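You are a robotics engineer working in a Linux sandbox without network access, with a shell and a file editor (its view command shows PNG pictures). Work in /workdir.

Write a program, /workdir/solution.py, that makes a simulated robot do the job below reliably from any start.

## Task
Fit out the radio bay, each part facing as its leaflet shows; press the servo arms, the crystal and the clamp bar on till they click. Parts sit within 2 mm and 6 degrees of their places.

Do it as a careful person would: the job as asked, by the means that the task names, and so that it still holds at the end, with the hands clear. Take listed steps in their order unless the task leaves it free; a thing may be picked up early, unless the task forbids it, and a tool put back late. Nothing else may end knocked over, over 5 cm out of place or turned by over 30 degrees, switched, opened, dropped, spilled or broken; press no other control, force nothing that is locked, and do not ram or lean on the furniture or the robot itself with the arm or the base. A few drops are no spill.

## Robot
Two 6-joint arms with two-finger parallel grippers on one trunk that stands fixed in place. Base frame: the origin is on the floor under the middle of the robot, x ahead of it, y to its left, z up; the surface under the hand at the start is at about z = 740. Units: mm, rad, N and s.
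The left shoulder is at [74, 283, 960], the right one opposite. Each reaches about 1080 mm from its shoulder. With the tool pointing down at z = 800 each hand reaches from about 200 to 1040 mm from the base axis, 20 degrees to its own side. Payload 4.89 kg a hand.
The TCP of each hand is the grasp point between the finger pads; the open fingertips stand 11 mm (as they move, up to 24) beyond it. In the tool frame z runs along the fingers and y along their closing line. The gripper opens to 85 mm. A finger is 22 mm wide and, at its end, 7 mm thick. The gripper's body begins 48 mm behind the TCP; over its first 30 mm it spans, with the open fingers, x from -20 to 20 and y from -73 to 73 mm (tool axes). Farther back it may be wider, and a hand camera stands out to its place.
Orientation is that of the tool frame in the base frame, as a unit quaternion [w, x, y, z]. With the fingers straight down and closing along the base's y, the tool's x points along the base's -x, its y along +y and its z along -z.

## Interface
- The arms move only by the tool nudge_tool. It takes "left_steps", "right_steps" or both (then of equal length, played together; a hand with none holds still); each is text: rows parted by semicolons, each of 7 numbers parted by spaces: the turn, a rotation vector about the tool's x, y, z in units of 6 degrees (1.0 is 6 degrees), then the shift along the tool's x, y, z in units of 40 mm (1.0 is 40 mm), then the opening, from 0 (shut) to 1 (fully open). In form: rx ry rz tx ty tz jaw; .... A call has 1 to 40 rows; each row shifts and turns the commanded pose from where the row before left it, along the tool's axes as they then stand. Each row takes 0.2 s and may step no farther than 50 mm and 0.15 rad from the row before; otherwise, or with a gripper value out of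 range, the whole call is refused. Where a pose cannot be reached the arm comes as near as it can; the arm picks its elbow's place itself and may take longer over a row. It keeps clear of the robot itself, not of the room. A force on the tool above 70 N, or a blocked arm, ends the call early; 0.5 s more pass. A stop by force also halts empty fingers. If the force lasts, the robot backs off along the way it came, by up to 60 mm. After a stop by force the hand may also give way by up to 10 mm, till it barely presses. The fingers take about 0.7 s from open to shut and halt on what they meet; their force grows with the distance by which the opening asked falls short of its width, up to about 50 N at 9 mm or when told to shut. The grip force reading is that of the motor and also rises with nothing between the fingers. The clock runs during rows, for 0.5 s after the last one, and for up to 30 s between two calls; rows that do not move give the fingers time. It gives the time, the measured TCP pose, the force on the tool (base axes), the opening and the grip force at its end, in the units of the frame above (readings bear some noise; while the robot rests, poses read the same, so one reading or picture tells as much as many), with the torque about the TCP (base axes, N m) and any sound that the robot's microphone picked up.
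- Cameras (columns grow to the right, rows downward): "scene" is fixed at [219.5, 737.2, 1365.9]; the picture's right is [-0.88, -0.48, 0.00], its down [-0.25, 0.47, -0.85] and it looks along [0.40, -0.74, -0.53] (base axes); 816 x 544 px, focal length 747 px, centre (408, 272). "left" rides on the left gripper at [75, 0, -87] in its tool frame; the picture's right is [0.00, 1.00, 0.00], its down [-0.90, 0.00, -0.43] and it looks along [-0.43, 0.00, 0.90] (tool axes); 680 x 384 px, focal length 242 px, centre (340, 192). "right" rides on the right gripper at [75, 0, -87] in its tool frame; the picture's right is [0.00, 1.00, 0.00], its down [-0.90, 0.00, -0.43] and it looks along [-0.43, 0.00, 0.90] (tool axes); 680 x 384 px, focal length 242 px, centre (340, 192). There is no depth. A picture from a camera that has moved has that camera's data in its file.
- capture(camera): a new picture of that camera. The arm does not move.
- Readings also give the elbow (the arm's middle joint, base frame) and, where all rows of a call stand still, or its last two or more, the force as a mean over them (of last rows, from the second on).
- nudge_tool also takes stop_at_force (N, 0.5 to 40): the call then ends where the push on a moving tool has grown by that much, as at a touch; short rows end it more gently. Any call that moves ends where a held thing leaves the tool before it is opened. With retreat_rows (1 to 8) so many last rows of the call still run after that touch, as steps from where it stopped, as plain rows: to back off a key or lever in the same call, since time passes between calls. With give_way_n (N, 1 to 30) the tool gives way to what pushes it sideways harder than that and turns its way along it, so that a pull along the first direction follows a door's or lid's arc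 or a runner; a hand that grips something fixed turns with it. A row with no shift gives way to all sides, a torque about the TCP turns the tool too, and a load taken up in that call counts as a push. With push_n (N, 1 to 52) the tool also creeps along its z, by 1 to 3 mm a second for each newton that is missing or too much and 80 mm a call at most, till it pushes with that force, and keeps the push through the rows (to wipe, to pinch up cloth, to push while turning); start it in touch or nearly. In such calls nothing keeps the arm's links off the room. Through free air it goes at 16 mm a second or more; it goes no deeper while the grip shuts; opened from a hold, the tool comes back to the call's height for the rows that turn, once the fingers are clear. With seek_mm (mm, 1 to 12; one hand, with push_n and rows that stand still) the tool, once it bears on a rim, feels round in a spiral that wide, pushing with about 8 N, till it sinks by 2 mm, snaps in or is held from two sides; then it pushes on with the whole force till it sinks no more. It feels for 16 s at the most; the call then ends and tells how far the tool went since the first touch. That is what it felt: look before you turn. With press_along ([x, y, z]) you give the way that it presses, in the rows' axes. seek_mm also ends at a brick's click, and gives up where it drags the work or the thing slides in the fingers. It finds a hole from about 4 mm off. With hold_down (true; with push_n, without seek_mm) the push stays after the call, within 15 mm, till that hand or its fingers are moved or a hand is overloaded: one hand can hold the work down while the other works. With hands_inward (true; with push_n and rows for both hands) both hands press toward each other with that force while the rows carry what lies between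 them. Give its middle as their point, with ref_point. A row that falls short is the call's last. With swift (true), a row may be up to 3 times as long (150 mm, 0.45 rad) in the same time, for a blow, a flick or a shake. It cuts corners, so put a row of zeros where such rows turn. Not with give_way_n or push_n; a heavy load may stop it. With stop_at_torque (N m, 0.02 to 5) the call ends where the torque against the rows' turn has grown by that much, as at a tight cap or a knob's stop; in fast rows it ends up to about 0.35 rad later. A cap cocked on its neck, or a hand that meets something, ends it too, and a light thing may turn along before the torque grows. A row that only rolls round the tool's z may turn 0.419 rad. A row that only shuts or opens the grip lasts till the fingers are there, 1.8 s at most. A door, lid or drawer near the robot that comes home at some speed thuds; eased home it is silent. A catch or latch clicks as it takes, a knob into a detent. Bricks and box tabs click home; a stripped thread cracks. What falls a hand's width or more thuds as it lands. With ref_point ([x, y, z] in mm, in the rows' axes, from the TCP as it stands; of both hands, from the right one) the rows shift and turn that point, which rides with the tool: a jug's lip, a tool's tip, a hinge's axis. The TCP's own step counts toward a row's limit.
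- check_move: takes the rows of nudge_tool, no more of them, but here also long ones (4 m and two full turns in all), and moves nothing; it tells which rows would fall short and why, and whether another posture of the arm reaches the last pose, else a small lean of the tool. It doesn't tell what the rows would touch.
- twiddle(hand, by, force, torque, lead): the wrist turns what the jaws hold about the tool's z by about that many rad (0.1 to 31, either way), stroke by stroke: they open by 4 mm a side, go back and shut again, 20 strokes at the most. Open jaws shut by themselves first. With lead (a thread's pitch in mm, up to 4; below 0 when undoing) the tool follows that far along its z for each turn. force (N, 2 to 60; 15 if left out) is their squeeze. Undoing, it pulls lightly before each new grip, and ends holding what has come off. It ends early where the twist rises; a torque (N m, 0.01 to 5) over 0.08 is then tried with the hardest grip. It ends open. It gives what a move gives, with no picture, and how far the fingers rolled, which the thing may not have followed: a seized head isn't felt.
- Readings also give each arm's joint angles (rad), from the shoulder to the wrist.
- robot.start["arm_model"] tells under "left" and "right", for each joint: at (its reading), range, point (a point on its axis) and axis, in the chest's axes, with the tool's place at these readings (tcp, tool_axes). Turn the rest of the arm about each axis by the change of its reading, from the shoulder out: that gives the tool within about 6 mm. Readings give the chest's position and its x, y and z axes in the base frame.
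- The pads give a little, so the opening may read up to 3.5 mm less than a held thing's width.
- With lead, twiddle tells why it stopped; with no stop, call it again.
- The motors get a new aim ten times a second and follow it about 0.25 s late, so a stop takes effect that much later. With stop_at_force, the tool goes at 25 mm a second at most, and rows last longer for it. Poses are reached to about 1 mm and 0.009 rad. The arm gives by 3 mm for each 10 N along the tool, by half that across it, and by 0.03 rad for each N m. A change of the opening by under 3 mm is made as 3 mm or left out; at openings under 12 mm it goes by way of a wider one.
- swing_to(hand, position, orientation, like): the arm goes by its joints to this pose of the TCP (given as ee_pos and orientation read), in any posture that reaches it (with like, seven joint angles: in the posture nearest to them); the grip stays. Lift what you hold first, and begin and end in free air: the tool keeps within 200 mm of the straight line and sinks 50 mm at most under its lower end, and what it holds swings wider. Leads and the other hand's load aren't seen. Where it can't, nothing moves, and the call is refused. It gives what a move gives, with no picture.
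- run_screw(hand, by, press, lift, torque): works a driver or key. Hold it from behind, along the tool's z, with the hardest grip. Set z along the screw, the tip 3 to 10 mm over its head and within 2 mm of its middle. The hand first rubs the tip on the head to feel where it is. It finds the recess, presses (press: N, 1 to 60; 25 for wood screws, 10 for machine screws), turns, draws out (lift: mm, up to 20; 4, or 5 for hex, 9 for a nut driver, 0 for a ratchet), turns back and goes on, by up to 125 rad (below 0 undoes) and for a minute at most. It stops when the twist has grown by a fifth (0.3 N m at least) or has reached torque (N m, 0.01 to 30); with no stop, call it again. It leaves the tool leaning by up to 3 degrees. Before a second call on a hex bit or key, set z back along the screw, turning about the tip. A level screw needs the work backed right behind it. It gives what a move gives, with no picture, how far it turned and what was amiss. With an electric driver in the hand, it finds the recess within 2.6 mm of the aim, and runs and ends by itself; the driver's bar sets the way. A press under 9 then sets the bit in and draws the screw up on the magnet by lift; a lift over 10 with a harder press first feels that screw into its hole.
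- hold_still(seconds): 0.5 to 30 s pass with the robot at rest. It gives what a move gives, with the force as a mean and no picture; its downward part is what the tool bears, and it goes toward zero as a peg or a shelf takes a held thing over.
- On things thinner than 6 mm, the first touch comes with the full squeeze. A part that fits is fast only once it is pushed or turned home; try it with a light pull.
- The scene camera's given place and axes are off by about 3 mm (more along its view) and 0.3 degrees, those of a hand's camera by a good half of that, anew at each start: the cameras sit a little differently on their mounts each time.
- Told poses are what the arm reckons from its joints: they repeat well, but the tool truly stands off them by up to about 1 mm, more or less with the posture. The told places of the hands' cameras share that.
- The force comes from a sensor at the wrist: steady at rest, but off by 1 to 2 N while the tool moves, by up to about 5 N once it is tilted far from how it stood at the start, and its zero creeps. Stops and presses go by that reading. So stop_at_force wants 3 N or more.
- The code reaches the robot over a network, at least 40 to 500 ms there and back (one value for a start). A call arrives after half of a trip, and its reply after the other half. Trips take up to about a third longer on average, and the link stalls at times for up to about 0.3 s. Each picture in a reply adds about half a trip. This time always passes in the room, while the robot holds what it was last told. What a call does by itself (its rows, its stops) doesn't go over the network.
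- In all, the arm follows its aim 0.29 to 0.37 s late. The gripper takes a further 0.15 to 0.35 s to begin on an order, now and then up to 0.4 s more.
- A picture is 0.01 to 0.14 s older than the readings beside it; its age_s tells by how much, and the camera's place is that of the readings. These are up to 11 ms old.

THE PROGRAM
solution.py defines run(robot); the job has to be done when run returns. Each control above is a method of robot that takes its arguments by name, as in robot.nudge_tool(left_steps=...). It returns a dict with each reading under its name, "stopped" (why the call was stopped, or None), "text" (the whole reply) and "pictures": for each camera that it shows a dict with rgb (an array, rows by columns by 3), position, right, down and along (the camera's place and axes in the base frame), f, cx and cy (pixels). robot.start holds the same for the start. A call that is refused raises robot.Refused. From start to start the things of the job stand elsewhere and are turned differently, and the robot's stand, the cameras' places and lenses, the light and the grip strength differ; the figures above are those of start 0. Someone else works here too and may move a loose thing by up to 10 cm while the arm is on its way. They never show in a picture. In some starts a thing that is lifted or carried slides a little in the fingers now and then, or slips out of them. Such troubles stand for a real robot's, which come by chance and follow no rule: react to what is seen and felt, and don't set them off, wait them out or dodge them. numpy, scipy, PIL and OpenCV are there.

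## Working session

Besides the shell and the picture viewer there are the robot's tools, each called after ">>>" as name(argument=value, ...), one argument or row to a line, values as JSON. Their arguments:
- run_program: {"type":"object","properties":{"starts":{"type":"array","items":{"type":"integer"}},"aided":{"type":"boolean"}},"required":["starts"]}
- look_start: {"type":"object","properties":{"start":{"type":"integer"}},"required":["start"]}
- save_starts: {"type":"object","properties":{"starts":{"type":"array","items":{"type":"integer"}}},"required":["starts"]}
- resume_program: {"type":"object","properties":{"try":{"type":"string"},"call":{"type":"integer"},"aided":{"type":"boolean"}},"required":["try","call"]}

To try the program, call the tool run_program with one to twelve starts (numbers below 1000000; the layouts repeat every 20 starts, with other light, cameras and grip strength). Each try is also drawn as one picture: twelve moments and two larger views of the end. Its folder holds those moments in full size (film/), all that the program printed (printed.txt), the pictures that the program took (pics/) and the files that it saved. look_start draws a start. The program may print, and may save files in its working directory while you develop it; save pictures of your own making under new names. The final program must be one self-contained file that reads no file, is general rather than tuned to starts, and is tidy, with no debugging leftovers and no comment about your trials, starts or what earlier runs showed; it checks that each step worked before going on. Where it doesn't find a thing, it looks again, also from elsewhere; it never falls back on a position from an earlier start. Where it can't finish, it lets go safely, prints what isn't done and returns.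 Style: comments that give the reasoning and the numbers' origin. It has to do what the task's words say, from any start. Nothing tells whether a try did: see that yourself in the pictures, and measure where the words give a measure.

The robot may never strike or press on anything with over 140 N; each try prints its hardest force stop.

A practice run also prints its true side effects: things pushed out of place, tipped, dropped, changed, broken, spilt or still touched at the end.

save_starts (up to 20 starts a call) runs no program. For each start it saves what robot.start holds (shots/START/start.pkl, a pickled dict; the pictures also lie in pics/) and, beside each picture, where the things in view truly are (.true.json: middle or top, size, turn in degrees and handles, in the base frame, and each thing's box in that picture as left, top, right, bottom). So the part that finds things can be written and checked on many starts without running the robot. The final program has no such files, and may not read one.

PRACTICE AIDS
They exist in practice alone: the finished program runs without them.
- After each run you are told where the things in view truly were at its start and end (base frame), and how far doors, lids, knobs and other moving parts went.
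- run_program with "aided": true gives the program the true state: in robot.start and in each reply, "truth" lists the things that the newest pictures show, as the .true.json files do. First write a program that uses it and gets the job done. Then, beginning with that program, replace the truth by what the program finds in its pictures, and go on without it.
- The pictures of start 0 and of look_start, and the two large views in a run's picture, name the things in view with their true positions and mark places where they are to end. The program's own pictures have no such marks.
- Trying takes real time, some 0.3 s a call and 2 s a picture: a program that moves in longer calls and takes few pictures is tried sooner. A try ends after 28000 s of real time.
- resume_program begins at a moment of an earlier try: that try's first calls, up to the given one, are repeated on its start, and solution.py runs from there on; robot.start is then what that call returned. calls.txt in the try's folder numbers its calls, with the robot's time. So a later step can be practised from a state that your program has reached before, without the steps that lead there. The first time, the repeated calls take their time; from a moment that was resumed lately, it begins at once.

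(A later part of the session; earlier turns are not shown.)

```bash
cd /workdir; cat src/10_geometry.py src/20_models.py
```

```text
from contextlib import suppress
from copy import copy
from dataclasses import dataclass
from functools import cached_property, lru_cache
from itertools import islice, product

import cv2
import numpy as np
from scipy import ndimage
from scipy.spatial import ConvexHull
from scipy.spatial.transform import Rotation

# ------------------------------------------------------------------------------------------------
# Poses: 4 x 4 matrices, mm. Angles are degrees unless a name says otherwise.
# ------------------------------------------------------------------------------------------------

TABLE = 740.0  # height of the table top, from the robot's data sheet


def shift(x=0.0, y=0.0, z=0.0):
    pose = np.eye(4)
    pose[:3, 3] = x, y, z
    return pose


def turn(x=0.0, y=0.0, z=0.0):
    """A turn by this rotation vector."""
    pose = np.eye(4)
    pose[:3, :3] = Rotation.from_rotvec([x, y, z], degrees=True).as_matrix()
    return pose


def inv(pose):
    return np.linalg.inv(pose)


def apply(pose, points):
    return np.asarray(points, float) @ pose[:3, :3].T + pose[:3, 3]


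def rotvec(pose):
    return Rotation.from_matrix(pose[:3, :3]).as_rotvec(degrees=True)


def twist(pose):
    """Shift and rotation vector of a pose, as six numbers."""
    return np.r_[pose[:3, 3], rotvec(pose)]


def from_twist(six):
    return shift(*six[:3]) @ turn(*six[3:])


def apart(a, b):
    """Distance and angle between two poses."""
    six = twist(inv(a) @ b)
    return np.linalg.norm(six[:3]), np.linalg.norm(six[3:])


def heading(vector):
    return np.degrees(np.arctan2(vector[1], vector[0]))


def flattened(pose, level):
    """The pose set upright at the height of another."""
    return shift(*pose[:2, 3], level[2, 3]) @ turn(z=heading(pose[:3, 0]))


def wrap(angle):
    return (angle + 180.0) % 360.0 - 180.0


DOWN = turn(y=180)  # fingers down, closing along the base's y, the camera on the robot's side


# ------------------------------------------------------------------------------------------------
# Shapes: every thing is a set of painted convex solids. They serve both to predict outlines in a
# picture and to keep the hand clear of things.
# ------------------------------------------------------------------------------------------------

(PALE, BLACK, BLUE, BRASS, YELLOW, ORANGE, TEAL, RED, WOOD, BROWN,
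 GREEN, WHITE, STEEL, SHADE, DIM, VEIL) = range(16)
NOTHING = -1  # a ray that meets no solid; VEIL marks solids that hide things but are not matched


def lit(paints, rises):
    """The light comes from above: a white face looks dim unless its normal rises by 30 degrees."""
    return np.where((paints == WHITE) & (rises < 0.5), DIM, paints)


class Solid:
    """The convex hull of some points, with its planes and with samples along its edges."""

    def __init__(self, points, paint):
        hull = ConvexHull(points)
        self.paint = paint
        self.corners = hull.points[hull.vertices]
        self.centre = (self.corners.min(0) + self.corners.max(0)) / 2
        self.radius = np.linalg.norm(self.corners - self.centre, axis=1).max()
        self.planes = hull.equations[np.unique(hull.equations.round(5), axis=0, return_index=True)[1]]
        self.triangles, self.normals = hull.points[hull.simplices], hull.equations[:, :3]
        samples = []
        for i, neighbours in enumerate(hull.neighbors):
            for k, j in enumerate(neighbours):
                one, other = hull.equations[[i, j], :3]
                if j > i and one @ other < 0.99999:
                    a, b = hull.points[np.delete(hull.simplices[i], k)]
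                    length = np.linalg.norm(b - a)
                    count = max(1, round(length / (1.5 if length < 60 else 3.0)))
                    for part in (np.arange(count) + 0.5) / count:
                        samples.append(np.r_[a + part * (b - a), (b - a) / count, one, other])
        self.edges = np.array(samples)  # point, its stretch of the edge, and the normals of the two faces


def box(xs, ys, zs, paint):
    """xs, ys, zs: from and to, or one number for a half width about zero."""
    spans = [(-s, s) if np.isscalar(s) else s for s in (xs, ys, zs)]
    return Solid([(x, y, z) for x in spans[0] for y in spans[1] for z in spans[2]], paint)


def lathe(x, y, profile, paint):
    """A round solid with an upright axis; profile lists (radius, z)."""
    angles = np.arange(20) * np.pi / 10
    return Solid([(x + r * np.cos(a), y + r * np.sin(a), z) for r, z in profile for a in angles], paint)


def rod(x, y, radius, zs, paint):
    return lathe(x, y, [(radius, z) for z in zs], paint)


def rounded(half_x, half_y, zs, radius, paint):
    """A box with all its edges rounded."""
    steps = np.radians([0, 22.5, 45, 67.5, 90] if radius > 2 else [0, 45, 90])
    ball = np.array([(np.cos(a) * np.cos(b), np.sin(a) * np.cos(b), np.sin(b)) for a in steps for b in steps])
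    corner = np.array([half_x, half_y, (zs[1] - zs[0]) / 2]) - radius + radius * ball
    signs = [(x, y, z) for x in (-1, 1) for y in (-1, 1) for z in (-1, 1)]
    return Solid(np.vstack([corner * s for s in signs]) + [0, 0, (zs[0] + zs[1]) / 2], paint)


def frame(x, y, inner, wall, zs, paint):
    """Four walls round an opening with the half widths inner."""
    a, b = inner
    return [box((x + s * a, x + s * (a + wall)), (y - b - wall, y + b + wall), zs, paint) for s in (-1, 1)] + \
           [box((x - a, x + a), (y + s * b, y + s * (b + wall)), zs, paint) for s in (-1, 1)]


class Shape:
    def __init__(self, solids):
        self.solids = solids
        self.paints = np.array([s.paint for s in solids])
        self.corners = np.vstack([s.corners for s in solids])
        self.low, self.high = self.corners.min(0), self.corners.max(0)
        self.centre = (self.low + self.high) / 2
        self.radius = np.linalg.norm(self.corners - self.centre, axis=1).max()
        self.edges = np.vstack([s.edges for s in solids])
        self.owner = np.concatenate([np.full(len(s.edges), i) for i, s in enumerate(solids)])

    @cached_property
    def surface(self):
        """Points spread evenly over the outside: the points, normals, paints, and each one's area."""
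        triangles = np.vstack([s.triangles for s in self.solids])
        normals = np.vstack([s.normals for s in self.solids])
        paints = np.concatenate([np.full(len(s.normals), s.paint) for s in self.solids])
        sides = triangles[:, 1:] - triangles[:, :1]
        areas = np.linalg.norm(np.cross(sides[:, 0], sides[:, 1]), axis=1) / 2 * (paints != VEIL)
        dice = np.random.default_rng(0)
        picks = dice.choice(len(areas), 4000, p=areas / areas.sum())
        points = np.einsum("nk,nkd->nd", dice.dirichlet([1, 1, 1], len(picks)), triangles[picks])
        bare = np.flatnonzero(self.distance(points + 0.02 * normals[picks]) > 0)[:700]
        return points[bare], normals[picks[bare]], paints[picks[bare]], areas.sum() / (bare[-1] + 1)

    def cast(self, eye, rays):
        """For unit rays from eye (own frame): distance to the first solid met, its index, and the
        normal there."""
        depth, index, normals = np.full(len(rays), np.inf), np.full(len(rays), NOTHING), np.zeros(rays.shape)
        for i, solid in enumerate(self.solids):
            to = solid.centre - eye
            near = np.flatnonzero(to @ to - (rays @ to) ** 2 < solid.radius ** 2)
            if len(near):
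                slope = rays[near] @ solid.planes[:, :3].T
                slope[slope == 0] = 1e-12
                reach = -(solid.planes[:, :3] @ eye + solid.planes[:, 3]) / slope
                fronts = np.where(slope < 0, reach, -np.inf)
                enter, leave = fronts.max(1), np.where(slope > 0, reach, np.inf).min(1)
                hit = (enter < leave) & (enter > 0) & (enter < depth[near])
                depth[near[hit]], index[near[hit]] = enter[hit], i
                normals[near[hit]] = solid.planes[fronts[hit].argmax(1), :3]
        return depth, index, normals

    def distance(self, points, but=None):
        """How far points (own frame) are outside the solids, but for those of one paint; below
        zero inside. Off a corner it tells too little."""
        return np.min([(points @ s.planes[:, :3].T + s.planes[:, 3]).max(1) for s in self.solids if s.paint != but], axis=0)


# ------------------------------------------------------------------------------------------------
# The kit and the hand. Sizes are measured on the things; a part's origin is the middle of its
# underside, with y along its length. The bay's x runs from the posts toward the servo cut-outs.
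# ------------------------------------------------------------------------------------------------

SIGNS = (-1, 1)
DECK = 42.3  # top of the bay's deck
SHAFT_Y, SLOT_Y = 10.0, -12.0  # the servo's shaft and the receiver's crystal slot, off the middle
SERVO_XS, RECEIVER_X, PACK_X = (12.0, 57.0, 102.0), -38.0, -97.0

SERVO = Shape(
    [rounded(10, 20, (0, 37.2), 1.7, BLACK), box(8.9, 26.9, (25.1, 28), BLACK),
     rod(0, SHAFT_Y, 7.5, (37.2, 40.1), BLUE), lathe(0, SHAFT_Y, [(2.8, 40.1), (2.8, 44.2), (2, 45)], BRASS)]
    + [rod(a * 5, b * 23.9, 1.7, (28, 28.3), BRASS) for a in SIGNS for b in SIGNS]
    + [box((a * 10, a * 10.1), 16, (5, 20.7), WHITE) for a in SIGNS])

RECEIVER = Shape(
    [rounded(15, 23, (0, 18.4), 1.4, TEAL), box(12.45, (-1.35, 10.5), (18.4, 18.5), WHITE),
     box(12, (13, 22), (18.4, 19.2), BLACK), box(3.8, (SLOT_Y - 6.6, SLOT_Y + 6.6), (18.4, 18.45), SHADE)])

PACK = Shape([rounded(14.2, 25.75, (0, 29), 6, YELLOW)])

CRYSTAL = Shape([rounded(2.95, 5.8, (0, 11.2), 1, STEEL), rounded(3.55, 6.6, (10.2, 22.8), 0.6, ORANGE)])

ARM = Shape(
    [rod(0, 0, 5.7, (0.05, 9.4), WHITE), rod(0, 0, 3, (0, 0.05), SHADE)]
    + [Solid([(a * x, b * y, z) for x, y in ((3.65, 4), (2.55, 17.8), (1.55, 18.8)) for a in SIGNS
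              for z in (5.5, 9.2)], WHITE) for b in SIGNS]
    + [rod(0, b * y, 0.8, (9.2, 9.25), SHADE) for b in SIGNS for y in (9.5, 13, 16.5)])

BAR = Shape([box(6.8, 43, (0, 7.75), BLUE)]
            + [rod(0, b * 35.5, 3.15, (z, z + 0.05), SHADE) for b in SIGNS for z in (-0.05, 7.75)])


def bay_shape():
    # Only the upper rims of the cut-outs show as clean edges, so the deck is modelled as a skin.
    skin = (DECK - 0.3, DECK)
    xs = [-127.2] + [x + s * 10.75 for x in SERVO_XS for s in SIGNS] + [127.2]
    solids = [box((xs[k], xs[k + 1]), 20.75, skin, WOOD) for k in (0, 2, 4, 6)]
    solids += [box(123.2, 43.75, (5, skin[0]), SHADE), box(138, 61, (0, 5), VEIL)]
    solids += frame(RECEIVER_X, 0, (15.7, 23.7), 3.7, (DECK, 47.5), BLACK)
    solids += frame(PACK_X, 0, (15.2, 26.7), 3.6, (DECK, 49.4), BLACK)
    for s in SIGNS:
        solids += [box(127.2, (s * 20.75, s * 43.75), skin, WOOD),
                   box((s * 127.2, s * 123.2), 43.75, (5, skin[0]), WOOD),
                   box(127.8, (s * 43.75, s * 48), (5, 43.8), RED),
                   rod(PACK_X, s * 35.5, 4.5, (DECK, 71.6), BRASS),
                   lathe(PACK_X, s * 35.5, [(2.55, 71.6), (2.55, 80.4), (0.8, 82.9)], BRASS)]
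    return Shape(solids)


BAY = bay_shape()

PEG_XS, BLOCK_X = (-82.5, -47.5, -12.5), 82.5  # where the board holds the arms and the bar
BOARD = Shape([box(102.5, 46, (0, 7.65), BROWN)] + [rod(x, 0, 4.5, (7.65, 19.9), BROWN) for x in PEG_XS]
              + [box((23, 37), 10, (7.65, 15), BROWN)]
              + [box((BLOCK_X - 7, BLOCK_X + 7), (s * 20, s * 30), (7.65, 18.1), BROWN) for s in SIGNS])

TRAY = Shape([box(52, 137, (0, 2), GREEN)] + frame(0, 0, (52, 137), 3, (0, 35), GREEN))

# The leaflet on its easel, from the middle of its foot, with 20 mm to spare at the sides.
LEAFLET_WIDTH, LEAFLET_LENGTH, LEAFLET_SLOPE = 420, 305, 60
LEAFLET = Shape([Solid([(x, s * (LEAFLET_WIDTH / 2 + 20), z) for x, z in ((0, 0), (155, 268), (200, 0))
                        for s in SIGNS], VEIL)])

# Room that an arm keeps out of: the trunk; the other arm, from its TCP; and from the tray's
# middle, the other job's motor stand to its right and leaflet behind it.
TRUNK = Shape([box((-100, 170), 600, (0, 1100), VEIL)])
PARKED = Shape([box((-450, 80), 75, (-25, 450), VEIL)])
BEYOND_TRAY = Shape([box((-150, 400), (-500, -130), (0, 190), VEIL),
                     Solid([(x, y, z) for x, z in ((175, 0), (330, 270), (400, 0)) for y in (-500, 0)], VEIL)])

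UPRIGHT, OVERTURNED = np.eye(4), turn(y=180)
ON_SIDE, ON_END = (turn(y=90), turn(y=-90)), (turn(x=90), turn(x=-90))


class Hold:
    """Where a part can be pinched: along which of its axes, and the box whose faces take the pads.
    A flush hold lies so near the table that the fingertips have to come straight down onto that."""

    def __init__(self, axis, xs, ys, zs, flush=False):
        corners = box(xs, ys, zs, VEIL).corners
        low, high = corners.min(0), corners.max(0)
        self.axis, self.flush, self.centre, self.half = axis, flush, (low + high) / 2, (high - low) / 2
        self.width = 2 * self.half[axis]
        self.face = np.stack(np.meshgrid(*np.linspace(low, high, 11).T), -1).reshape(-1, 3)


@dataclass(eq=False)
class Kind:
    name: str
    shape: Shape
    keys: tuple  # the paints that give it away
    rests: tuple = (UPRIGHT,)  # the ways it can lie, the usual one first
    holds: tuple = ()  # the first one leaves the part free to go into its place
    entry: float = 0.0  # how high over its seat it meets the rim of its place
    yaws: tuple = (0,)  # the turns that leave it facing the same
    clicks: bool = False


bay_kind, board_kind, tray_kind = Kind("bay", BAY, (RED,)), Kind("board", BOARD, (BROWN,)), Kind("tray", TRAY, (GREEN,))
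# On an end or on its head, a servo leans by 16 degrees, since its flange and its shaft stand out.
servo = Kind("servo", SERVO, (BLUE, BLACK), (UPRIGHT, *ON_SIDE, turn(x=74), turn(x=-74), turn(x=-164)),
             (Hold(0, 10, 11, (27.5, 37.2)), Hold(2, 10, (-19, 1), (0, 37.2)), Hold(1, 10, 20, (0, 20)),
              Hold(1, 8.9, 26.9, (25.1, 28))), 25.1)
receiver = Kind("receiver", RECEIVER, (TEAL,), (UPRIGHT, *ON_SIDE, *ON_END, OVERTURNED),
                (Hold(0, 15, 11, (7.5, 17)), Hold(2, 11, 11, (0, 18.4)), Hold(1, 11, 23, (2, 17))), 5.2)
pack = Kind("pack", PACK, (YELLOW,), (UPRIGHT, ON_END[0]),
            (Hold(0, 14.2, 11, (9.5, 23)), Hold(2, 8, 11, (0, 29)), Hold(1, 8, 25.75, (6, 23))), 7.1, (0, 180))
crystal = Kind("crystal", CRYSTAL, (ORANGE,), (ON_SIDE[0], UPRIGHT, ON_END[0], OVERTURNED),
               (Hold(1, 3.5, 6.6, (13, 22.8)), Hold(0, 3.55, 6.6, (10.5, 22.8))), 7.6, (0, 180), True)
arm = Kind("servo arm", ARM, (WHITE,), (UPRIGHT, OVERTURNED, ON_SIDE[0]),
           (Hold(0, 5.7, 1.5, (2.5, 9.4)), Hold(2, 4, 4, (0, 9.4)), Hold(1, 5.7, 18.8, (5.5, 9.2), flush=True)),
           4.5, (0, 180), True)
bar = Kind("clamp bar", BAR, (BLUE,), (UPRIGHT, ON_SIDE[0]),
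           (Hold(0, 6.8, 11, (2.5, 7.75)), Hold(2, 6.8, 11, (0, 7.75))), 11.0, (0, 180), True)


@dataclass(eq=False)
class Place:
    kind: Kind
    seat: np.ndarray  # the part's pose when home, in the bay or on its host
    host: "Place" = None
    found: np.ndarray = None  # once filled: the part's pose in the bay, as measured
    checked: bool = False  # whether that part was seen to sit right


def leaflet_steps():
    """The places in the order of the leaflet's steps. The middle servo faces the other way."""
    servos = [Place(servo, shift(x, 0, DECK - servo.entry) @ turn(z=yaw)) for x, yaw in zip(SERVO_XS, (0, 180, 0))]
    arms = [Place(arm, shift(0, SHAFT_Y, 40.6), host) for host in servos]
    radio = Place(receiver, shift(RECEIVER_X, 0, DECK))
    return [*servos, *arms, radio, Place(crystal, shift(0, SLOT_Y, 10.85), radio),
            Place(pack, shift(PACK_X, 0, DECK)), Place(bar, shift(PACK_X, 0, 72.3))]


PAD_WIDTH, PAD_THICKNESS, PAD_LENGTH = 21.8, 6.8, 37.6


def fingertip(gap):
    """How far the fingertips stand beyond the TCP: they swing on links of 57.5 mm, from 24 mm
    when shut to 11 mm when open."""
    return np.sqrt(57.5 ** 2 - (gap / 2 - 5.5) ** 2) - 33.2


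@lru_cache(None)
def gripper(gap):
    """The hand in its tool frame. Only the pads are exact; the rest errs on the large side."""
    half, tip = gap / 2, fingertip(gap)
    corner = [(PAD_WIDTH / 2 - 4.5 + 4.5 * np.cos(a), tip - 4.5 + 4.5 * np.sin(a)) for a in np.radians([0, 30, 60, 90])]
    solids = [Solid([(a * x, s * y, z) for x, z in corner + [(PAD_WIDTH / 2, tip - PAD_LENGTH)] for a in SIGNS
                     for y in (half, half + PAD_THICKNESS)], BLACK) for s in SIGNS]
    knuckle, elbow = (half + 7.7, tip - 44.5), (half + 25.6, tip - 51)
    ring = [(np.cos(a), np.sin(a)) for a in np.arange(8) * np.pi / 4]
    for width, ends, radius in ((8, [(half + 9, tip - 12), (half + 10, tip - 40)], 5), (14, [knuckle, elbow], 7),
                                (20, [knuckle, (13.2, -77.5)], 7), (14, [elbow, (64, -82)], 8)):
        solids += [Solid([(a * width, s * (y + radius * c), z + radius * d) for a in SIGNS for y, z in ends
                          for c, d in ring], VEIL) for s in SIGNS]
    return Shape(solids + [box(20, 30, (-70, -48), VEIL), rod(0, 0, 40, (-240, -62), VEIL)])


# Each paint's colour where the table shows as TABLE_RGB, and how far its tint and its brightness
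# (a logarithm) stray with light, shade and grain. SHADE is the inside of a hole, of any tint.
TABLE_RGB = np.array([165.0, 158.0, 143.0])
PALETTE = {PALE: ((140, 134, 120), 0.02, 0.4), BLACK: ((36, 34, 32), 0.055, 0.33),
           BLUE: ((37, 55, 96), 0.025, 0.3), BRASS: ((88, 62, 18), 0.05, 0.33),
           YELLOW: ((138, 113, 28), 0.02, 0.25), ORANGE: ((138, 73, 30), 0.03, 0.27),
           TEAL: ((38, 61, 62), 0.03, 0.28), RED: ((92, 34, 33), 0.035, 0.27),
           WOOD: ((132, 109, 79), 0.015, 0.24), BROWN: ((78, 59, 43), 0.02, 0.25),
           GREEN: ((40, 75, 42), 0.04, 0.35), WHITE: ((145, 142, 136), 0.02, 0.35),
           STEEL: ((100, 97, 92), 0.035, 0.33), SHADE: ((24, 23, 21), 0.5, 0.4),
           DIM: ((90, 87, 80), 0.05, 0.5)}
```

```bash
cd /workdir; cat src/30_views.py src/35_finding.py
```

```text
# ------------------------------------------------------------------------------------------------
# Pictures
# ------------------------------------------------------------------------------------------------

# The hand camera in the tool frame, from the data sheet: columns are right, down, along, place.
MOUNT = np.array([[0.0, -0.9026, -0.4305, 75.0],
                  [1.0, 0.0, 0.0, 0.0],
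                  [0.0, -0.4305, 0.9026, -87.0],
                  [0.0, 0.0, 0.0, 1.0]])
MOUNT[:3, :3] = Rotation.from_matrix(MOUNT[:3, :3]).as_matrix()


def camera_pose(picture):
    pose = shift(*picture["position"])
    axes = np.column_stack([picture["right"], picture["down"], picture["along"]])
    pose[:3, :3] = Rotation.from_matrix(axes).as_matrix()
    return pose


def table_colour(rgb):
    """The colour of the table, which is the large, nearly grey area in a picture's upper half.
    Where it is burnt out, its tint is taken from its shadows and its level from its dimmest channel."""
    pixels = rgb[:rgb.shape[0] * 5 // 9:2, ::2].reshape(-1, 3).astype(float)
    grey = pixels[np.ptp(pixels, axis=1) < 0.3 * pixels.max(1)]
    colour = np.percentile(grey, 65, axis=0)
    if colour.max() < 250:
        return colour
    unburnt = grey[(grey.max(1) < 250) & (grey.max(1) > 225)]
    tint = np.median(unburnt, axis=0) if len(unburnt) > 50 else TABLE_RGB
    return tint / tint.min() * (colour.min() if colour.min() < 250 else 265.0)


def colour_features(colours):
    """Redness, blueness and brightness of colours given relative to the table's; shade changes
    mainly the last. The added 0.1 calms the grain in dark areas."""
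    red, green, blue = np.moveaxis(colours, -1, 0)
    level = np.maximum(red + green + blue, 0) / 3 + 0.1
    return np.stack([(red - green) / level, (blue - green) / level, np.log(level)], axis=-1)


class View:
    """A picture with its camera, and with the hand that hides a part of it."""

    def __init__(self, picture, pose, white, tool, gap):
        self.pose, self.tool, self.white, self.lights = pose, tool, white, (1.0,)
        self.f = picture["f"]
        self.middle = np.array([picture["cx"], picture["cy"]]) - 0.5  # pixel centres are whole numbers
        self.size = np.array(picture["rgb"].shape[1::-1])
        self.colours = cv2.GaussianBlur(picture["rgb"].astype(np.float32) / np.float32(white), (0, 0), 0.6)
        self.fingers = (gripper(round(gap * 2) / 2), tool)

    def shaded(self):
        """The same view, judged for what lies between the fingers: they keep up to three quarters
        of the light off it."""
        view = copy(self)
        view.lights = (1.0, 0.55, 0.3)
        view.__dict__.pop("odds", None)
        return view

    def judge(self, colours):
        """For each paint, how it fares against the one that goes best with a colour: 0 to 1."""
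        features = colour_features(colours)
        like = np.zeros(features.shape[:-1] + (len(PALETTE),), np.float32)
        for (paint, (rgb, tint_spread, level_spread)), light in product(PALETTE.items(), self.lights):
            typical = colour_features(np.minimum(light * np.array(rgb) / TABLE_RGB, 255 / self.white))
            # Sheen washes a colour out by a fifth or so, but hardly changes its hue.
            strength = np.hypot(*typical[:2])
            scale = np.diag(1 / np.array([tint_spread + 0.2 * strength, tint_spread + 0.025 * strength, level_spread]))
            off = (features - np.float32(typical)) @ np.float32(turn(z=heading(typical))[:3, :3] @ scale)
            like[..., paint] = np.maximum(like[..., paint], 1 / (1 + np.einsum("...k,...k", off, off) / 6))
        like = np.square(np.square(like))
        like[..., BLACK] = np.maximum(like[..., BLACK], 0.55 * like[..., STEEL])  # black plastic under a lamp
        like[..., STEEL] = np.maximum(like[..., STEEL], 0.9 * like[..., RED])  # a can that mirrors the bay
        return np.minimum(like / np.maximum(like[..., :SHADE].max(-1, keepdims=True), 0.02), 1)

    @cached_property
    def odds(self):
        return self.judge(self.colours)

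    @cached_property
    def clear(self):
        """The pixels that the hand doesn't hide."""
        return self.expect([]) == NOTHING

    def expect(self, things):
        """The paint that each pixel should show, worked out for every third one."""
        columns, rows = np.meshgrid(*(np.arange(1.0, n + 1, 3) for n in self.size))
        paints = self.cast(np.column_stack([columns.ravel(), rows.ravel()]), things)[3].reshape(rows.shape)
        return paints.repeat(3, 0).repeat(3, 1)[:self.size[1], :self.size[0]]

    def project(self, points):
        local = apply(inv(self.pose), points)
        return self.middle + self.f * local[..., :2] / np.maximum(local[..., 2:], 1.0)

    def inside(self, pixels, margin=1):
        return ((pixels >= margin) & (pixels <= self.size - 1 - margin)).all(-1)

    def rays(self, pixels):
        local = np.concatenate([(pixels - self.middle) / self.f, np.ones(pixels.shape[:-1] + (1,))], -1)
        return local @ self.pose[:3, :3].T / np.linalg.norm(local, axis=-1, keepdims=True)

    def on_level(self, pixels, z):
        """Where the rays through pixels meet the height z."""
        rays, eye = self.rays(np.asarray(pixels, float)), self.pose[:3, 3]
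        return eye + rays * (z - eye[2]) / np.minimum(rays[..., 2:], -1e-3)

    def cast(self, pixels, things):
        """What pixels show of things (shape, pose): depth, number of the thing and solid, paint."""
        rays = self.rays(pixels)
        depth = np.full(len(rays), np.inf)
        thing, solid, paint = np.full((3, len(rays)), NOTHING)
        for number, (shape, pose) in enumerate([*things, self.fingers]):
            found, index, normals = shape.cast(apply(inv(pose), self.pose[:3, 3]), rays @ pose[:3, :3])
            nearer = found < depth
            depth[nearer], thing[nearer], solid[nearer] = found[nearer], number, index[nearer]
            paint[nearer] = lit(shape.paints[index[nearer]], normals[nearer] @ pose[2, :3])
        return depth, thing, solid, paint


def sample(image, pixels):
    """Bilinear samples; pixels has two axes before the last."""
    spots = pixels.astype(np.float32)
    return cv2.remap(image, spots[..., 0], spots[..., 1], cv2.INTER_LINEAR, borderMode=cv2.BORDER_REPLICATE)


def gains(view, shape, poses):
    """For many poses at once: by how many pixels the shape's right paints outnumber the wrong."""
    points, normals, paints, area = shape.surface
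    local = np.float32(inv(view.pose) @ poses)
    seen = local[:, :3, :3] @ np.float32(points.T) + local[:, :3, 3:]
    depth = np.maximum(seen[:, 2], 10)
    covered = np.maximum(-(seen * (local[:, :3, :3] @ np.float32(normals.T))).sum(1), 0) / depth ** 3
    column, row = (np.rint(view.middle[k] + view.f * seen[:, k] / depth).astype(int) for k in (0, 1))
    inside = (column >= 0) & (column < view.size[0]) & (row >= 0) & (row < view.size[1])
    column, row = column * inside, row * inside
    votes = (2 * view.odds[row, column, lit(paints, poses[:, 2, :3] @ normals.T)] - 1) * (inside & view.clear[row, column])
    return (covered * votes).sum(1) * area * view.f ** 2


def search(views, shape, seeds, spread, axes=np.eye(4), rounds=5):
    """The pose near one of the seeds that covers the right paints best. spread: how far to look,
    along and about these axes. Each round scatters the best so far half as widely as the last."""
    dice = np.random.default_rng(0)
    best = np.array(seeds)
    for scale in 0.5 ** np.arange(rounds):
        poses = best[np.arange(360) % len(best)]
        six = dice.uniform(-scale, scale, (len(poses), 6)) * spread
        six[:len(best)] = 0
        pivots = poses[:, :3, :3] @ shape.centre + poses[:, :3, 3]
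        poses[:, :3, :3] = Rotation.from_rotvec(six[:, 3:] @ axes[:3, :3].T, degrees=True).as_matrix() @ poses[:, :3, :3]
        poses[:, :3, 3] = pivots + six[:, :3] @ axes[:3, :3].T - poses[:, :3, :3] @ shape.centre
        scores = sum(gains(view, shape, poses) for view in views)
        best = poses[np.argsort(-scores)[:12]]
    return best[0], scores.max()


def agreement(view, shape, pose, others):
    """How much of the shape's near side is in sight, and how well its paints agree there; 0 to 1."""
    points, normals, paints, _ = shape.surface
    sight = apply(inv(pose), view.pose[:3, 3]) - points
    distance = np.linalg.norm(sight, axis=1)
    weights = np.maximum((sight * normals).sum(1), 0) / distance
    pixels = view.project(apply(pose, points))
    seen = np.flatnonzero((weights > 0) & view.inside(pixels))
    seen = seen[view.cast(pixels[seen], [(shape, pose), *others])[0] > distance[seen] - 1.0]
    column, row = np.rint(pixels[seen]).astype(int).T
    total, paints = weights[seen].sum() + 1e-9, lit(paints, normals @ pose[2, :3])
    return total / (weights.sum() + 1e-9), weights[seen] @ view.odds[row, column, paints[seen]] / total


def outline(view, shape, pose, others):
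    """The points where the shape's paint should change in the picture. Gives for each the point
    (own frame), its weight, its pixel, the outward normal in the picture and the paints on both sides."""
    eye = apply(inv(pose), view.pose[:3, 3])
    to_eye = eye - shape.edges[:, :3]
    faces = [np.where((to_eye * normals).sum(1) > 0, lit(shape.paints[shape.owner], normals @ pose[2, :3]), NOTHING)
             for normals in (shape.edges[:, 6:9], shape.edges[:, 9:12])]
    keep = np.flatnonzero((faces[0] != faces[1]) & (shape.paints[shape.owner] != VEIL))
    keep = keep[view.inside(view.project(apply(pose, shape.edges[keep, :3])), 4)]
    edges, owner = shape.edges[keep], shape.owner[keep]
    pixels = view.project(apply(pose, edges[:, :3]))
    along = view.project(apply(pose, edges[:, :3] + edges[:, 3:6])) - pixels
    lengths = np.linalg.norm(along, axis=1) + 1e-9
    normals = along[:, ::-1] * [1, -1] / lengths[:, None]
    outward = view.project(apply(pose, edges[:, :3] + 0.1 * (edges[:, 6:9] + edges[:, 9:12]))) - pixels
    normals *= np.sign((normals * outward).sum(1, keepdims=True))
    things = [(shape, pose), *others]
    _, thing, solid, inner = view.cast(pixels - normals, things)
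    depth, _, _, outer = view.cast(pixels + normals, things)
    good = (thing == 0) & (solid == owner) & (outer != inner) & (outer != VEIL)
    good &= depth > np.linalg.norm(to_eye[keep], axis=1) - 2.0  # not the rim of something nearer
    weights = np.minimum(lengths / 2, 1)  # samples less than 2 px apart tell nothing new
    weights[(inner == DIM) & (outer != WHITE)] *= 0.3  # a dim face hardly differs from a shadow
    return edges[good, :3], weights[good], pixels[good], normals[good], inner[good], outer[good]


def find_edges(view, pixels, normals, inner, outer, reach):
    """Along each normal: the offset (px) of the step from the inner paint to the outer, and how
    much to trust it."""
    offsets = np.arange(-reach - 3, reach + 3.01, 0.5)
    colours = sample(view.colours, pixels[:, None] + offsets[None, :, None] * normals[:, None])
    odds = view.judge(colours)
    rows = np.arange(len(pixels))
    own = odds[rows, :, inner]
    unknown = np.isin(outer, (NOTHING, SHADE))[:, None]
    beyond = np.where(unknown, 1 - 0.9 * own, odds[rows, :, outer] * (1 - 0.5 * own))
    step = np.zeros(own.shape)
    step[:, 1:-1] = np.linalg.norm(colours[:, 2:] - colours[:, :-2], axis=-1)
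    # The paints are judged 1.5 and 2.5 px to each side, where the blur has faded.
    score = step[:, 6:-6] * (np.maximum(own[:, 3:-9], own[:, 1:-11]) + 0.02)
    score *= np.maximum(beyond[:, 9:-3], beyond[:, 11:-1]) + 0.1
    score *= np.exp(-0.5 * (offsets[6:-6] / reach) ** 2)
    best = score.argmax(1) + 6
    for _ in range(2):  # climb to the very top of the step, then take its centre of mass
        best = np.clip(best + step[rows[:, None], best[:, None] + [-1, 0, 1]].argmax(1) - 1, 4, len(offsets) - 5)
    around = best[:, None] + np.arange(-3, 4)
    mass = np.maximum(step[rows[:, None], around] - 0.5 * step[rows, best][:, None], 0) + 1e-9
    return (mass * offsets[around]).sum(1) / mass.sum(1), np.clip(score.max(1) / 0.04, 0, 1)


def fit(views, shape, pose, slack, others=(), reaches=(6, 4, 2.5, 2, 2), axes=np.eye(4)):
    """Moves a shape till its outline lies on the edges in the views. slack: how far it may be off,
    along and about these axes. Gives the pose and the share of the outline that was found."""
    start, moved, share = pose, np.zeros(6), 0.0
    pivot, axes = apply(pose, shape.centre), axes[:3, :3]
    slack = np.asarray(slack, float) + 1e-4
    for reach in reaches:
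        rows, misses, trusts, total = [], [], [], 0.0
        for view in views:
            points, weights, pixels, normals, inner, outer = outline(view, shape, pose, others)
            if len(points):
                miss, trust = find_edges(view, pixels, normals, inner, outer, reach)
                world = apply(pose, points)
                lever = world - apply(pose, shape.centre)
                motions = list(axes.T) + [np.cross(axis, lever) * np.pi / 180 for axis in axes.T]
                rows.append(np.column_stack([((view.project(world + 0.01 * m) - pixels) * normals).sum(1) * 100
                                             for m in motions]))
                misses.append(miss)
                trusts.append(trust * weights)
                total += weights.sum()
        if not rows:
            return start, 0.0
        rows, misses, trusts = np.vstack(rows), np.concatenate(misses), np.concatenate(trusts)
        step = np.zeros(6)
        for width in np.geomspace(reach, max(0.5, reach / 5), 6):
            # Neighbouring samples err together, so each counts as if it were good to 1 px only.
            weights = trusts / (1 + ((misses - rows @ step) / width) ** 2) ** 2
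            step = np.linalg.solve(rows.T * weights @ rows + np.diag(slack ** -2),
                                   rows.T @ (weights * misses) - moved / slack ** 2)
        moved += step
        pose = shift(*(pivot + axes @ moved[:3])) @ turn(*(axes @ moved[3:])) @ shift(*-pivot) @ start
        share = trusts @ (np.abs(misses - rows @ step) < 1.0) / total
    return pose, share


# ------------------------------------------------------------------------------------------------
# Finding things
# ------------------------------------------------------------------------------------------------

CLEAN, SURE, LIKELY = 0.7, 0.55, 0.3  # qualities: a clean match has 0.6 to 0.9, a chance one 0.2 at most


def middle(shape, pose):
    return apply(pose, shape.centre)


def laid(shape, rest, place, yaw):
    """The shape at rest with its middle over this place and its underside at that height."""
    pose = turn(z=yaw) @ rest
    return shift(*(place - np.r_[middle(shape, pose)[:2], apply(pose, shape.corners)[:, 2].min()])) @ pose


def spun(shape, pose, angle):
    """The pose turned about the upright through the shape's middle."""
    pivot = middle(shape, pose)
    return shift(*pivot) @ turn(z=angle) @ shift(*-pivot) @ pose


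def rolled(shape, pose, angle):
    """The pose turned about the shape's own length."""
    return pose @ shift(*shape.centre) @ turn(y=angle) @ shift(*-shape.centre)


def floors(place, things):
    """The heights that a part near a place (x, y) may lie at, the most widespread first."""
    grid = np.array([(x, y, -300.0) for x in range(-12, 13, 3) for y in range(-12, 13, 3)])
    eye, rays = np.r_[place, TABLE + 300], grid / np.linalg.norm(grid, axis=1, keepdims=True)
    levels = np.full(len(rays), TABLE)
    for shape, pose in things:
        levels = np.maximum(levels, eye[2] + rays[:, 2] * shape.cast(apply(inv(pose), eye), rays @ pose[:3, :3])[0])
    found = []
    while len(levels) >= 8 and len(found) < 3:
        alike = np.abs(levels[:, None] - levels) < 1.5
        group = alike[alike.sum(1).argmax()]
        if group.sum() >= 8:
            found.append(np.median(levels[group]))
        levels = levels[~group]
    return found


def nearby(things, shape, pose, reach=150):
    return [(s, p) for s, p in things
            if np.linalg.norm(middle(s, p) - middle(shape, pose)) < s.radius + shape.radius + reach]


def patches(view, kind, things):
    """Patches of a kind's paints that the known things don't explain: x, y and area (mm2)."""
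    expected = view.expect(things)
    for paint in kind.keys:
        explained = ndimage.binary_dilation((expected == paint) | (expected == VEIL) | ~view.clear, iterations=3)
        mask = ndimage.binary_opening((view.odds[..., paint] > 0.6) & ~explained, np.ones((2, 2)))
        _, _, stats, centres = cv2.connectedComponentsWithStats(np.uint8(mask))
        # A patch is taken to lie on what its ray meets: the table or a known thing.
        levels = np.maximum(view.pose[2, 3] + np.minimum(view.rays(centres)[:, 2], -1e-3) * view.cast(centres, things)[0], TABLE)
        for count, centre, level in zip(stats[1:, cv2.CC_STAT_AREA], centres[1:], levels[1:]):
            place = view.on_level(centre, level + kind.shape.centre[2])
            area = count * (apply(inv(view.pose), place)[2] / view.f) ** 2
            if count >= 8 and area < 3 * kind.shape.radius ** 2 and 200 < place[0] < 1000 and abs(place[1]) < 600:
                yield place[0], place[1], area


def quality(views, shape, pose, things):
    """How well both paints and outline agree, 0 to 1, over the views that show the shape."""
    weights, marks = [0.05], [0.0]
    for view in views:
        seen, agree = agreement(view, shape, pose, things)
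        _, lengths, pixels, normals, inner, outer = outline(view, shape, pose, things)
        if seen > 0.2 and len(pixels) > 10:
            miss, trust = find_edges(view, pixels, normals, inner, outer, 2.5)
            weights.append(seen ** 2)
            marks.append(agree * np.average(trust * (np.abs(miss) < 1.5), weights=lengths))
    return np.average(marks, weights=weights)


def best_views(views, place):
    views = [view for view in views if view.inside(view.project(place))]
    return sorted(views, key=lambda view: np.linalg.norm(view.pose[:3, 3] - place))[:4]


def track(views, shape, pose, things, spread=8, angle=6):
    """Finds a shape near a pose, as if slid on its support. Gives its pose and the quality."""
    views, things = best_views(views, middle(shape, pose)), nearby(things, shape, pose)
    if not views:
        return pose, 0.0
    guesses = pose, search(views, shape, [pose], [spread, spread, 0, 0, 0, angle])[0]
    fits = [fit(views, shape, guess, [4, 4, 0, 0, 0, 6], things, reaches=(4, 2.5, 2))[0] for guess in guesses]
    return best([(p, quality(views, shape, p, things)) for p in fits])


def weighed(kind, trial, things):
    """A trial (pose, quality) marked down by how unlikely it is that a part lies so: in an unusual
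    way, or sunk or short of support on some side by more than the 1.5 mm of measuring."""
    pose, mark = trial
    if not kind.holds:
        return trial
    rises = [pose[2, :3] @ rest[2, :3] for rest in kind.rests]
    mark *= 1.0 if rises[0] > 0.99 else 0.92 if max(*rises, *np.abs(pose[2, :3])) > 0.99 else 0.85
    points = apply(pose, kind.shape.surface[0])
    gaps = np.min([points[:, 2] - TABLE] + [shape.distance(apply(inv(at), points), but=SHADE)
                                            for shape, at in things if shape is not LEAFLET], axis=0)
    sides = [(points - middle(kind.shape, pose)) @ turn(z=yaw)[:3, 0] > -1 for yaw in range(0, 360, 45)]
    afloat = min(max(gaps[side].min() for side in sides), 4)  # when more, it may lie on a part that it hides
    return pose, mark * 0.85 ** max(afloat - 1.5, -gaps.min() - 1.5, 0)


def propped(views, kind, pose, things):
    """Like track, for a part that may lean on something; that takes two views."""
    shape = kind.shape
    views, things = best_views(views, middle(shape, pose)), nearby(things, shape, pose)
    if len(views) < 2:
        return pose, 0.0
    seeds = [shift(z=z) @ pose for z in (0, -6, 6, 12)]
    pose, _ = search(views, shape, [search(views, shape, seeds, [8, 8, 6, 35, 35, 20])[0]], [3, 3, 3, 12, 12, 8])
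    pose, _ = fit(views, shape, pose, [3, 3, 3, 8, 8, 6], things, reaches=(4, 2.5, 2, 2))
    return weighed(kind, (pose, 0.92 * quality(views, shape, pose, things)), things)  # freedom flatters a match


def best(trials):
    return max(trials, key=lambda trial: trial[1])


def locate(views, kind, place, things):
    """The pose and quality of a kind that lies somehow near a place (x, y)."""
    shape = kind.shape
    views, spread = best_views(views, np.r_[place, TABLE]), max(12, shape.radius / 2)
    trials = [(shift(*place, TABLE), 0.0)]
    for floor, rest in product(floors(place, things) if kind.holds else [TABLE], kind.rests if views else ()):
        # Paints alone hardly tell which way a thing points, so the outline picks among four ways.
        ways = [search(views, shape, [laid(shape, rest, np.r_[place, floor], way + yaw) for yaw in (-30, 0, 30)],
                       [spread, spread, 0, 0, 0, 15]) for way in (0, 90, 180, 270)]
        for pose, gain in ways:
            if gain > 0.5 * best(ways)[1]:
                trials.append(weighed(kind, track(views, shape, pose, things), things))
                note("trial", kind.name, floor, upward(pose), middle(shape, trials[-1][0]), trials[-1][1], trials[-1][1])
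        if best(trials)[1] > CLEAN:
            return best(trials)
    likeliest = sorted(trials, key=lambda trial: -trial[1])[:3]
    trials += [propped(views, kind, pose, things) for pose, mark in likeliest if mark > 0.15 and kind.holds]
    note("propped", [(middle(shape, p), p[2, :3], m) for p, m in trials[-3:] if m > 0.2])
    return best(trials)


def find(views, kind, count, things, hints):
    """Up to count poses of a kind that isn't among the known things; hints are tried first."""
    shape, found = kind.shape, []

    def is_new(pose):
        taken = [p for p, _ in found] + [p for s, p in things if s is shape]
        return all(np.linalg.norm(middle(shape, p) - middle(shape, pose)) > 15 for p in taken)

    for hint in filter(is_new, hints):
        pose, mark = track(views, shape, hint, things, 3, 3)
        if mark > 0.4 and len(found) < count:
            found.append((pose, 1.0))
    things = things + [(shape, pose) for pose, _ in found]
    spots = np.array([spot for view in views if len(found) < count for spot in patches(view, kind, things)]).reshape(-1, 3)
    for _ in range(12):
        if not len(spots) or sum(mark > SURE for _, mark in found) >= count:
            break
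        near = np.linalg.norm(spots[:, None, :2] - spots[:, :2], axis=-1) < max(15, 0.6 * shape.radius)
        cluster = near[(near @ np.sqrt(spots[:, 2])).argmax()]
        pose, mark = locate(views, kind, np.average(spots[cluster, :2], 0, spots[cluster, 2]), things)
        spots = spots[~cluster]
        if mark > LIKELY and is_new(pose):
            found.append((pose, mark))
            spots = spots[np.linalg.norm(spots[:, :2] - middle(shape, pose)[:2], axis=1) > shape.radius]
    return [pose for pose, _ in sorted(found, key=lambda trial: -trial[1])[:count]]


def shows_print(view, pose):
    """Only a line of print tells the pack's top from its sides. It darkens the middle of the face
    by about 15 %, against the strips 4 mm to each side."""
    x, y = np.meshgrid(np.arange(-7, 7.1, 0.5), np.arange(-16, 17, 1.0))
    face = apply(pose, np.stack([x, y, 0 * x + PACK.high[2]], -1))
    level = sample(view.colours, view.project(face))[..., :2].mean((0, 2))
    return any(level[k - 2:k + 3].mean() < 0.95 * min(level[k - 9:k - 6].mean(), level[k + 7:k + 10].mean())
               for k in range(11, 18))


def find_leaflet(views):
    """Sweeps a plane with the leaflet's slope through the room till the print on it falls in the
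    same place in all views."""
    step = 5.0
    across, up = np.meshgrid(np.arange(-400, 480, step), np.arange(10, LEAFLET_LENGTH, step))
    face = apply(turn(y=-LEAFLET_SLOPE), np.stack([up, across, 0 * up], -1))
    prints = []
    for view in views:
        level = np.log(view.colours.mean(-1) + 0.1)
        detail = cv2.GaussianBlur(level, (0, 0), 1.2) - cv2.GaussianBlur(level, (0, 0), 5)
        prints.append(np.tanh(15 * detail) * ndimage.binary_erosion(view.clear, iterations=8))
    most, found = 0.0, None
    for foot in np.arange(650, 1000, step):
        for yaw in range(-12, 13, 2):
            pose = shift(foot, 0, TABLE) @ turn(z=yaw)
            seen = np.array([sample(p, view.project(apply(pose, face))) for p, view in zip(prints, views)])
            match = (seen.sum(0) ** 2 - (seen ** 2).sum(0)).sum(0)
            windows = np.convolve(match, np.ones(int(LEAFLET_WIDTH / step)), "same")
            if windows.max() > most:
                most, found = windows.max(), pose @ shift(y=across[0, windows.argmax()])
    return found
```

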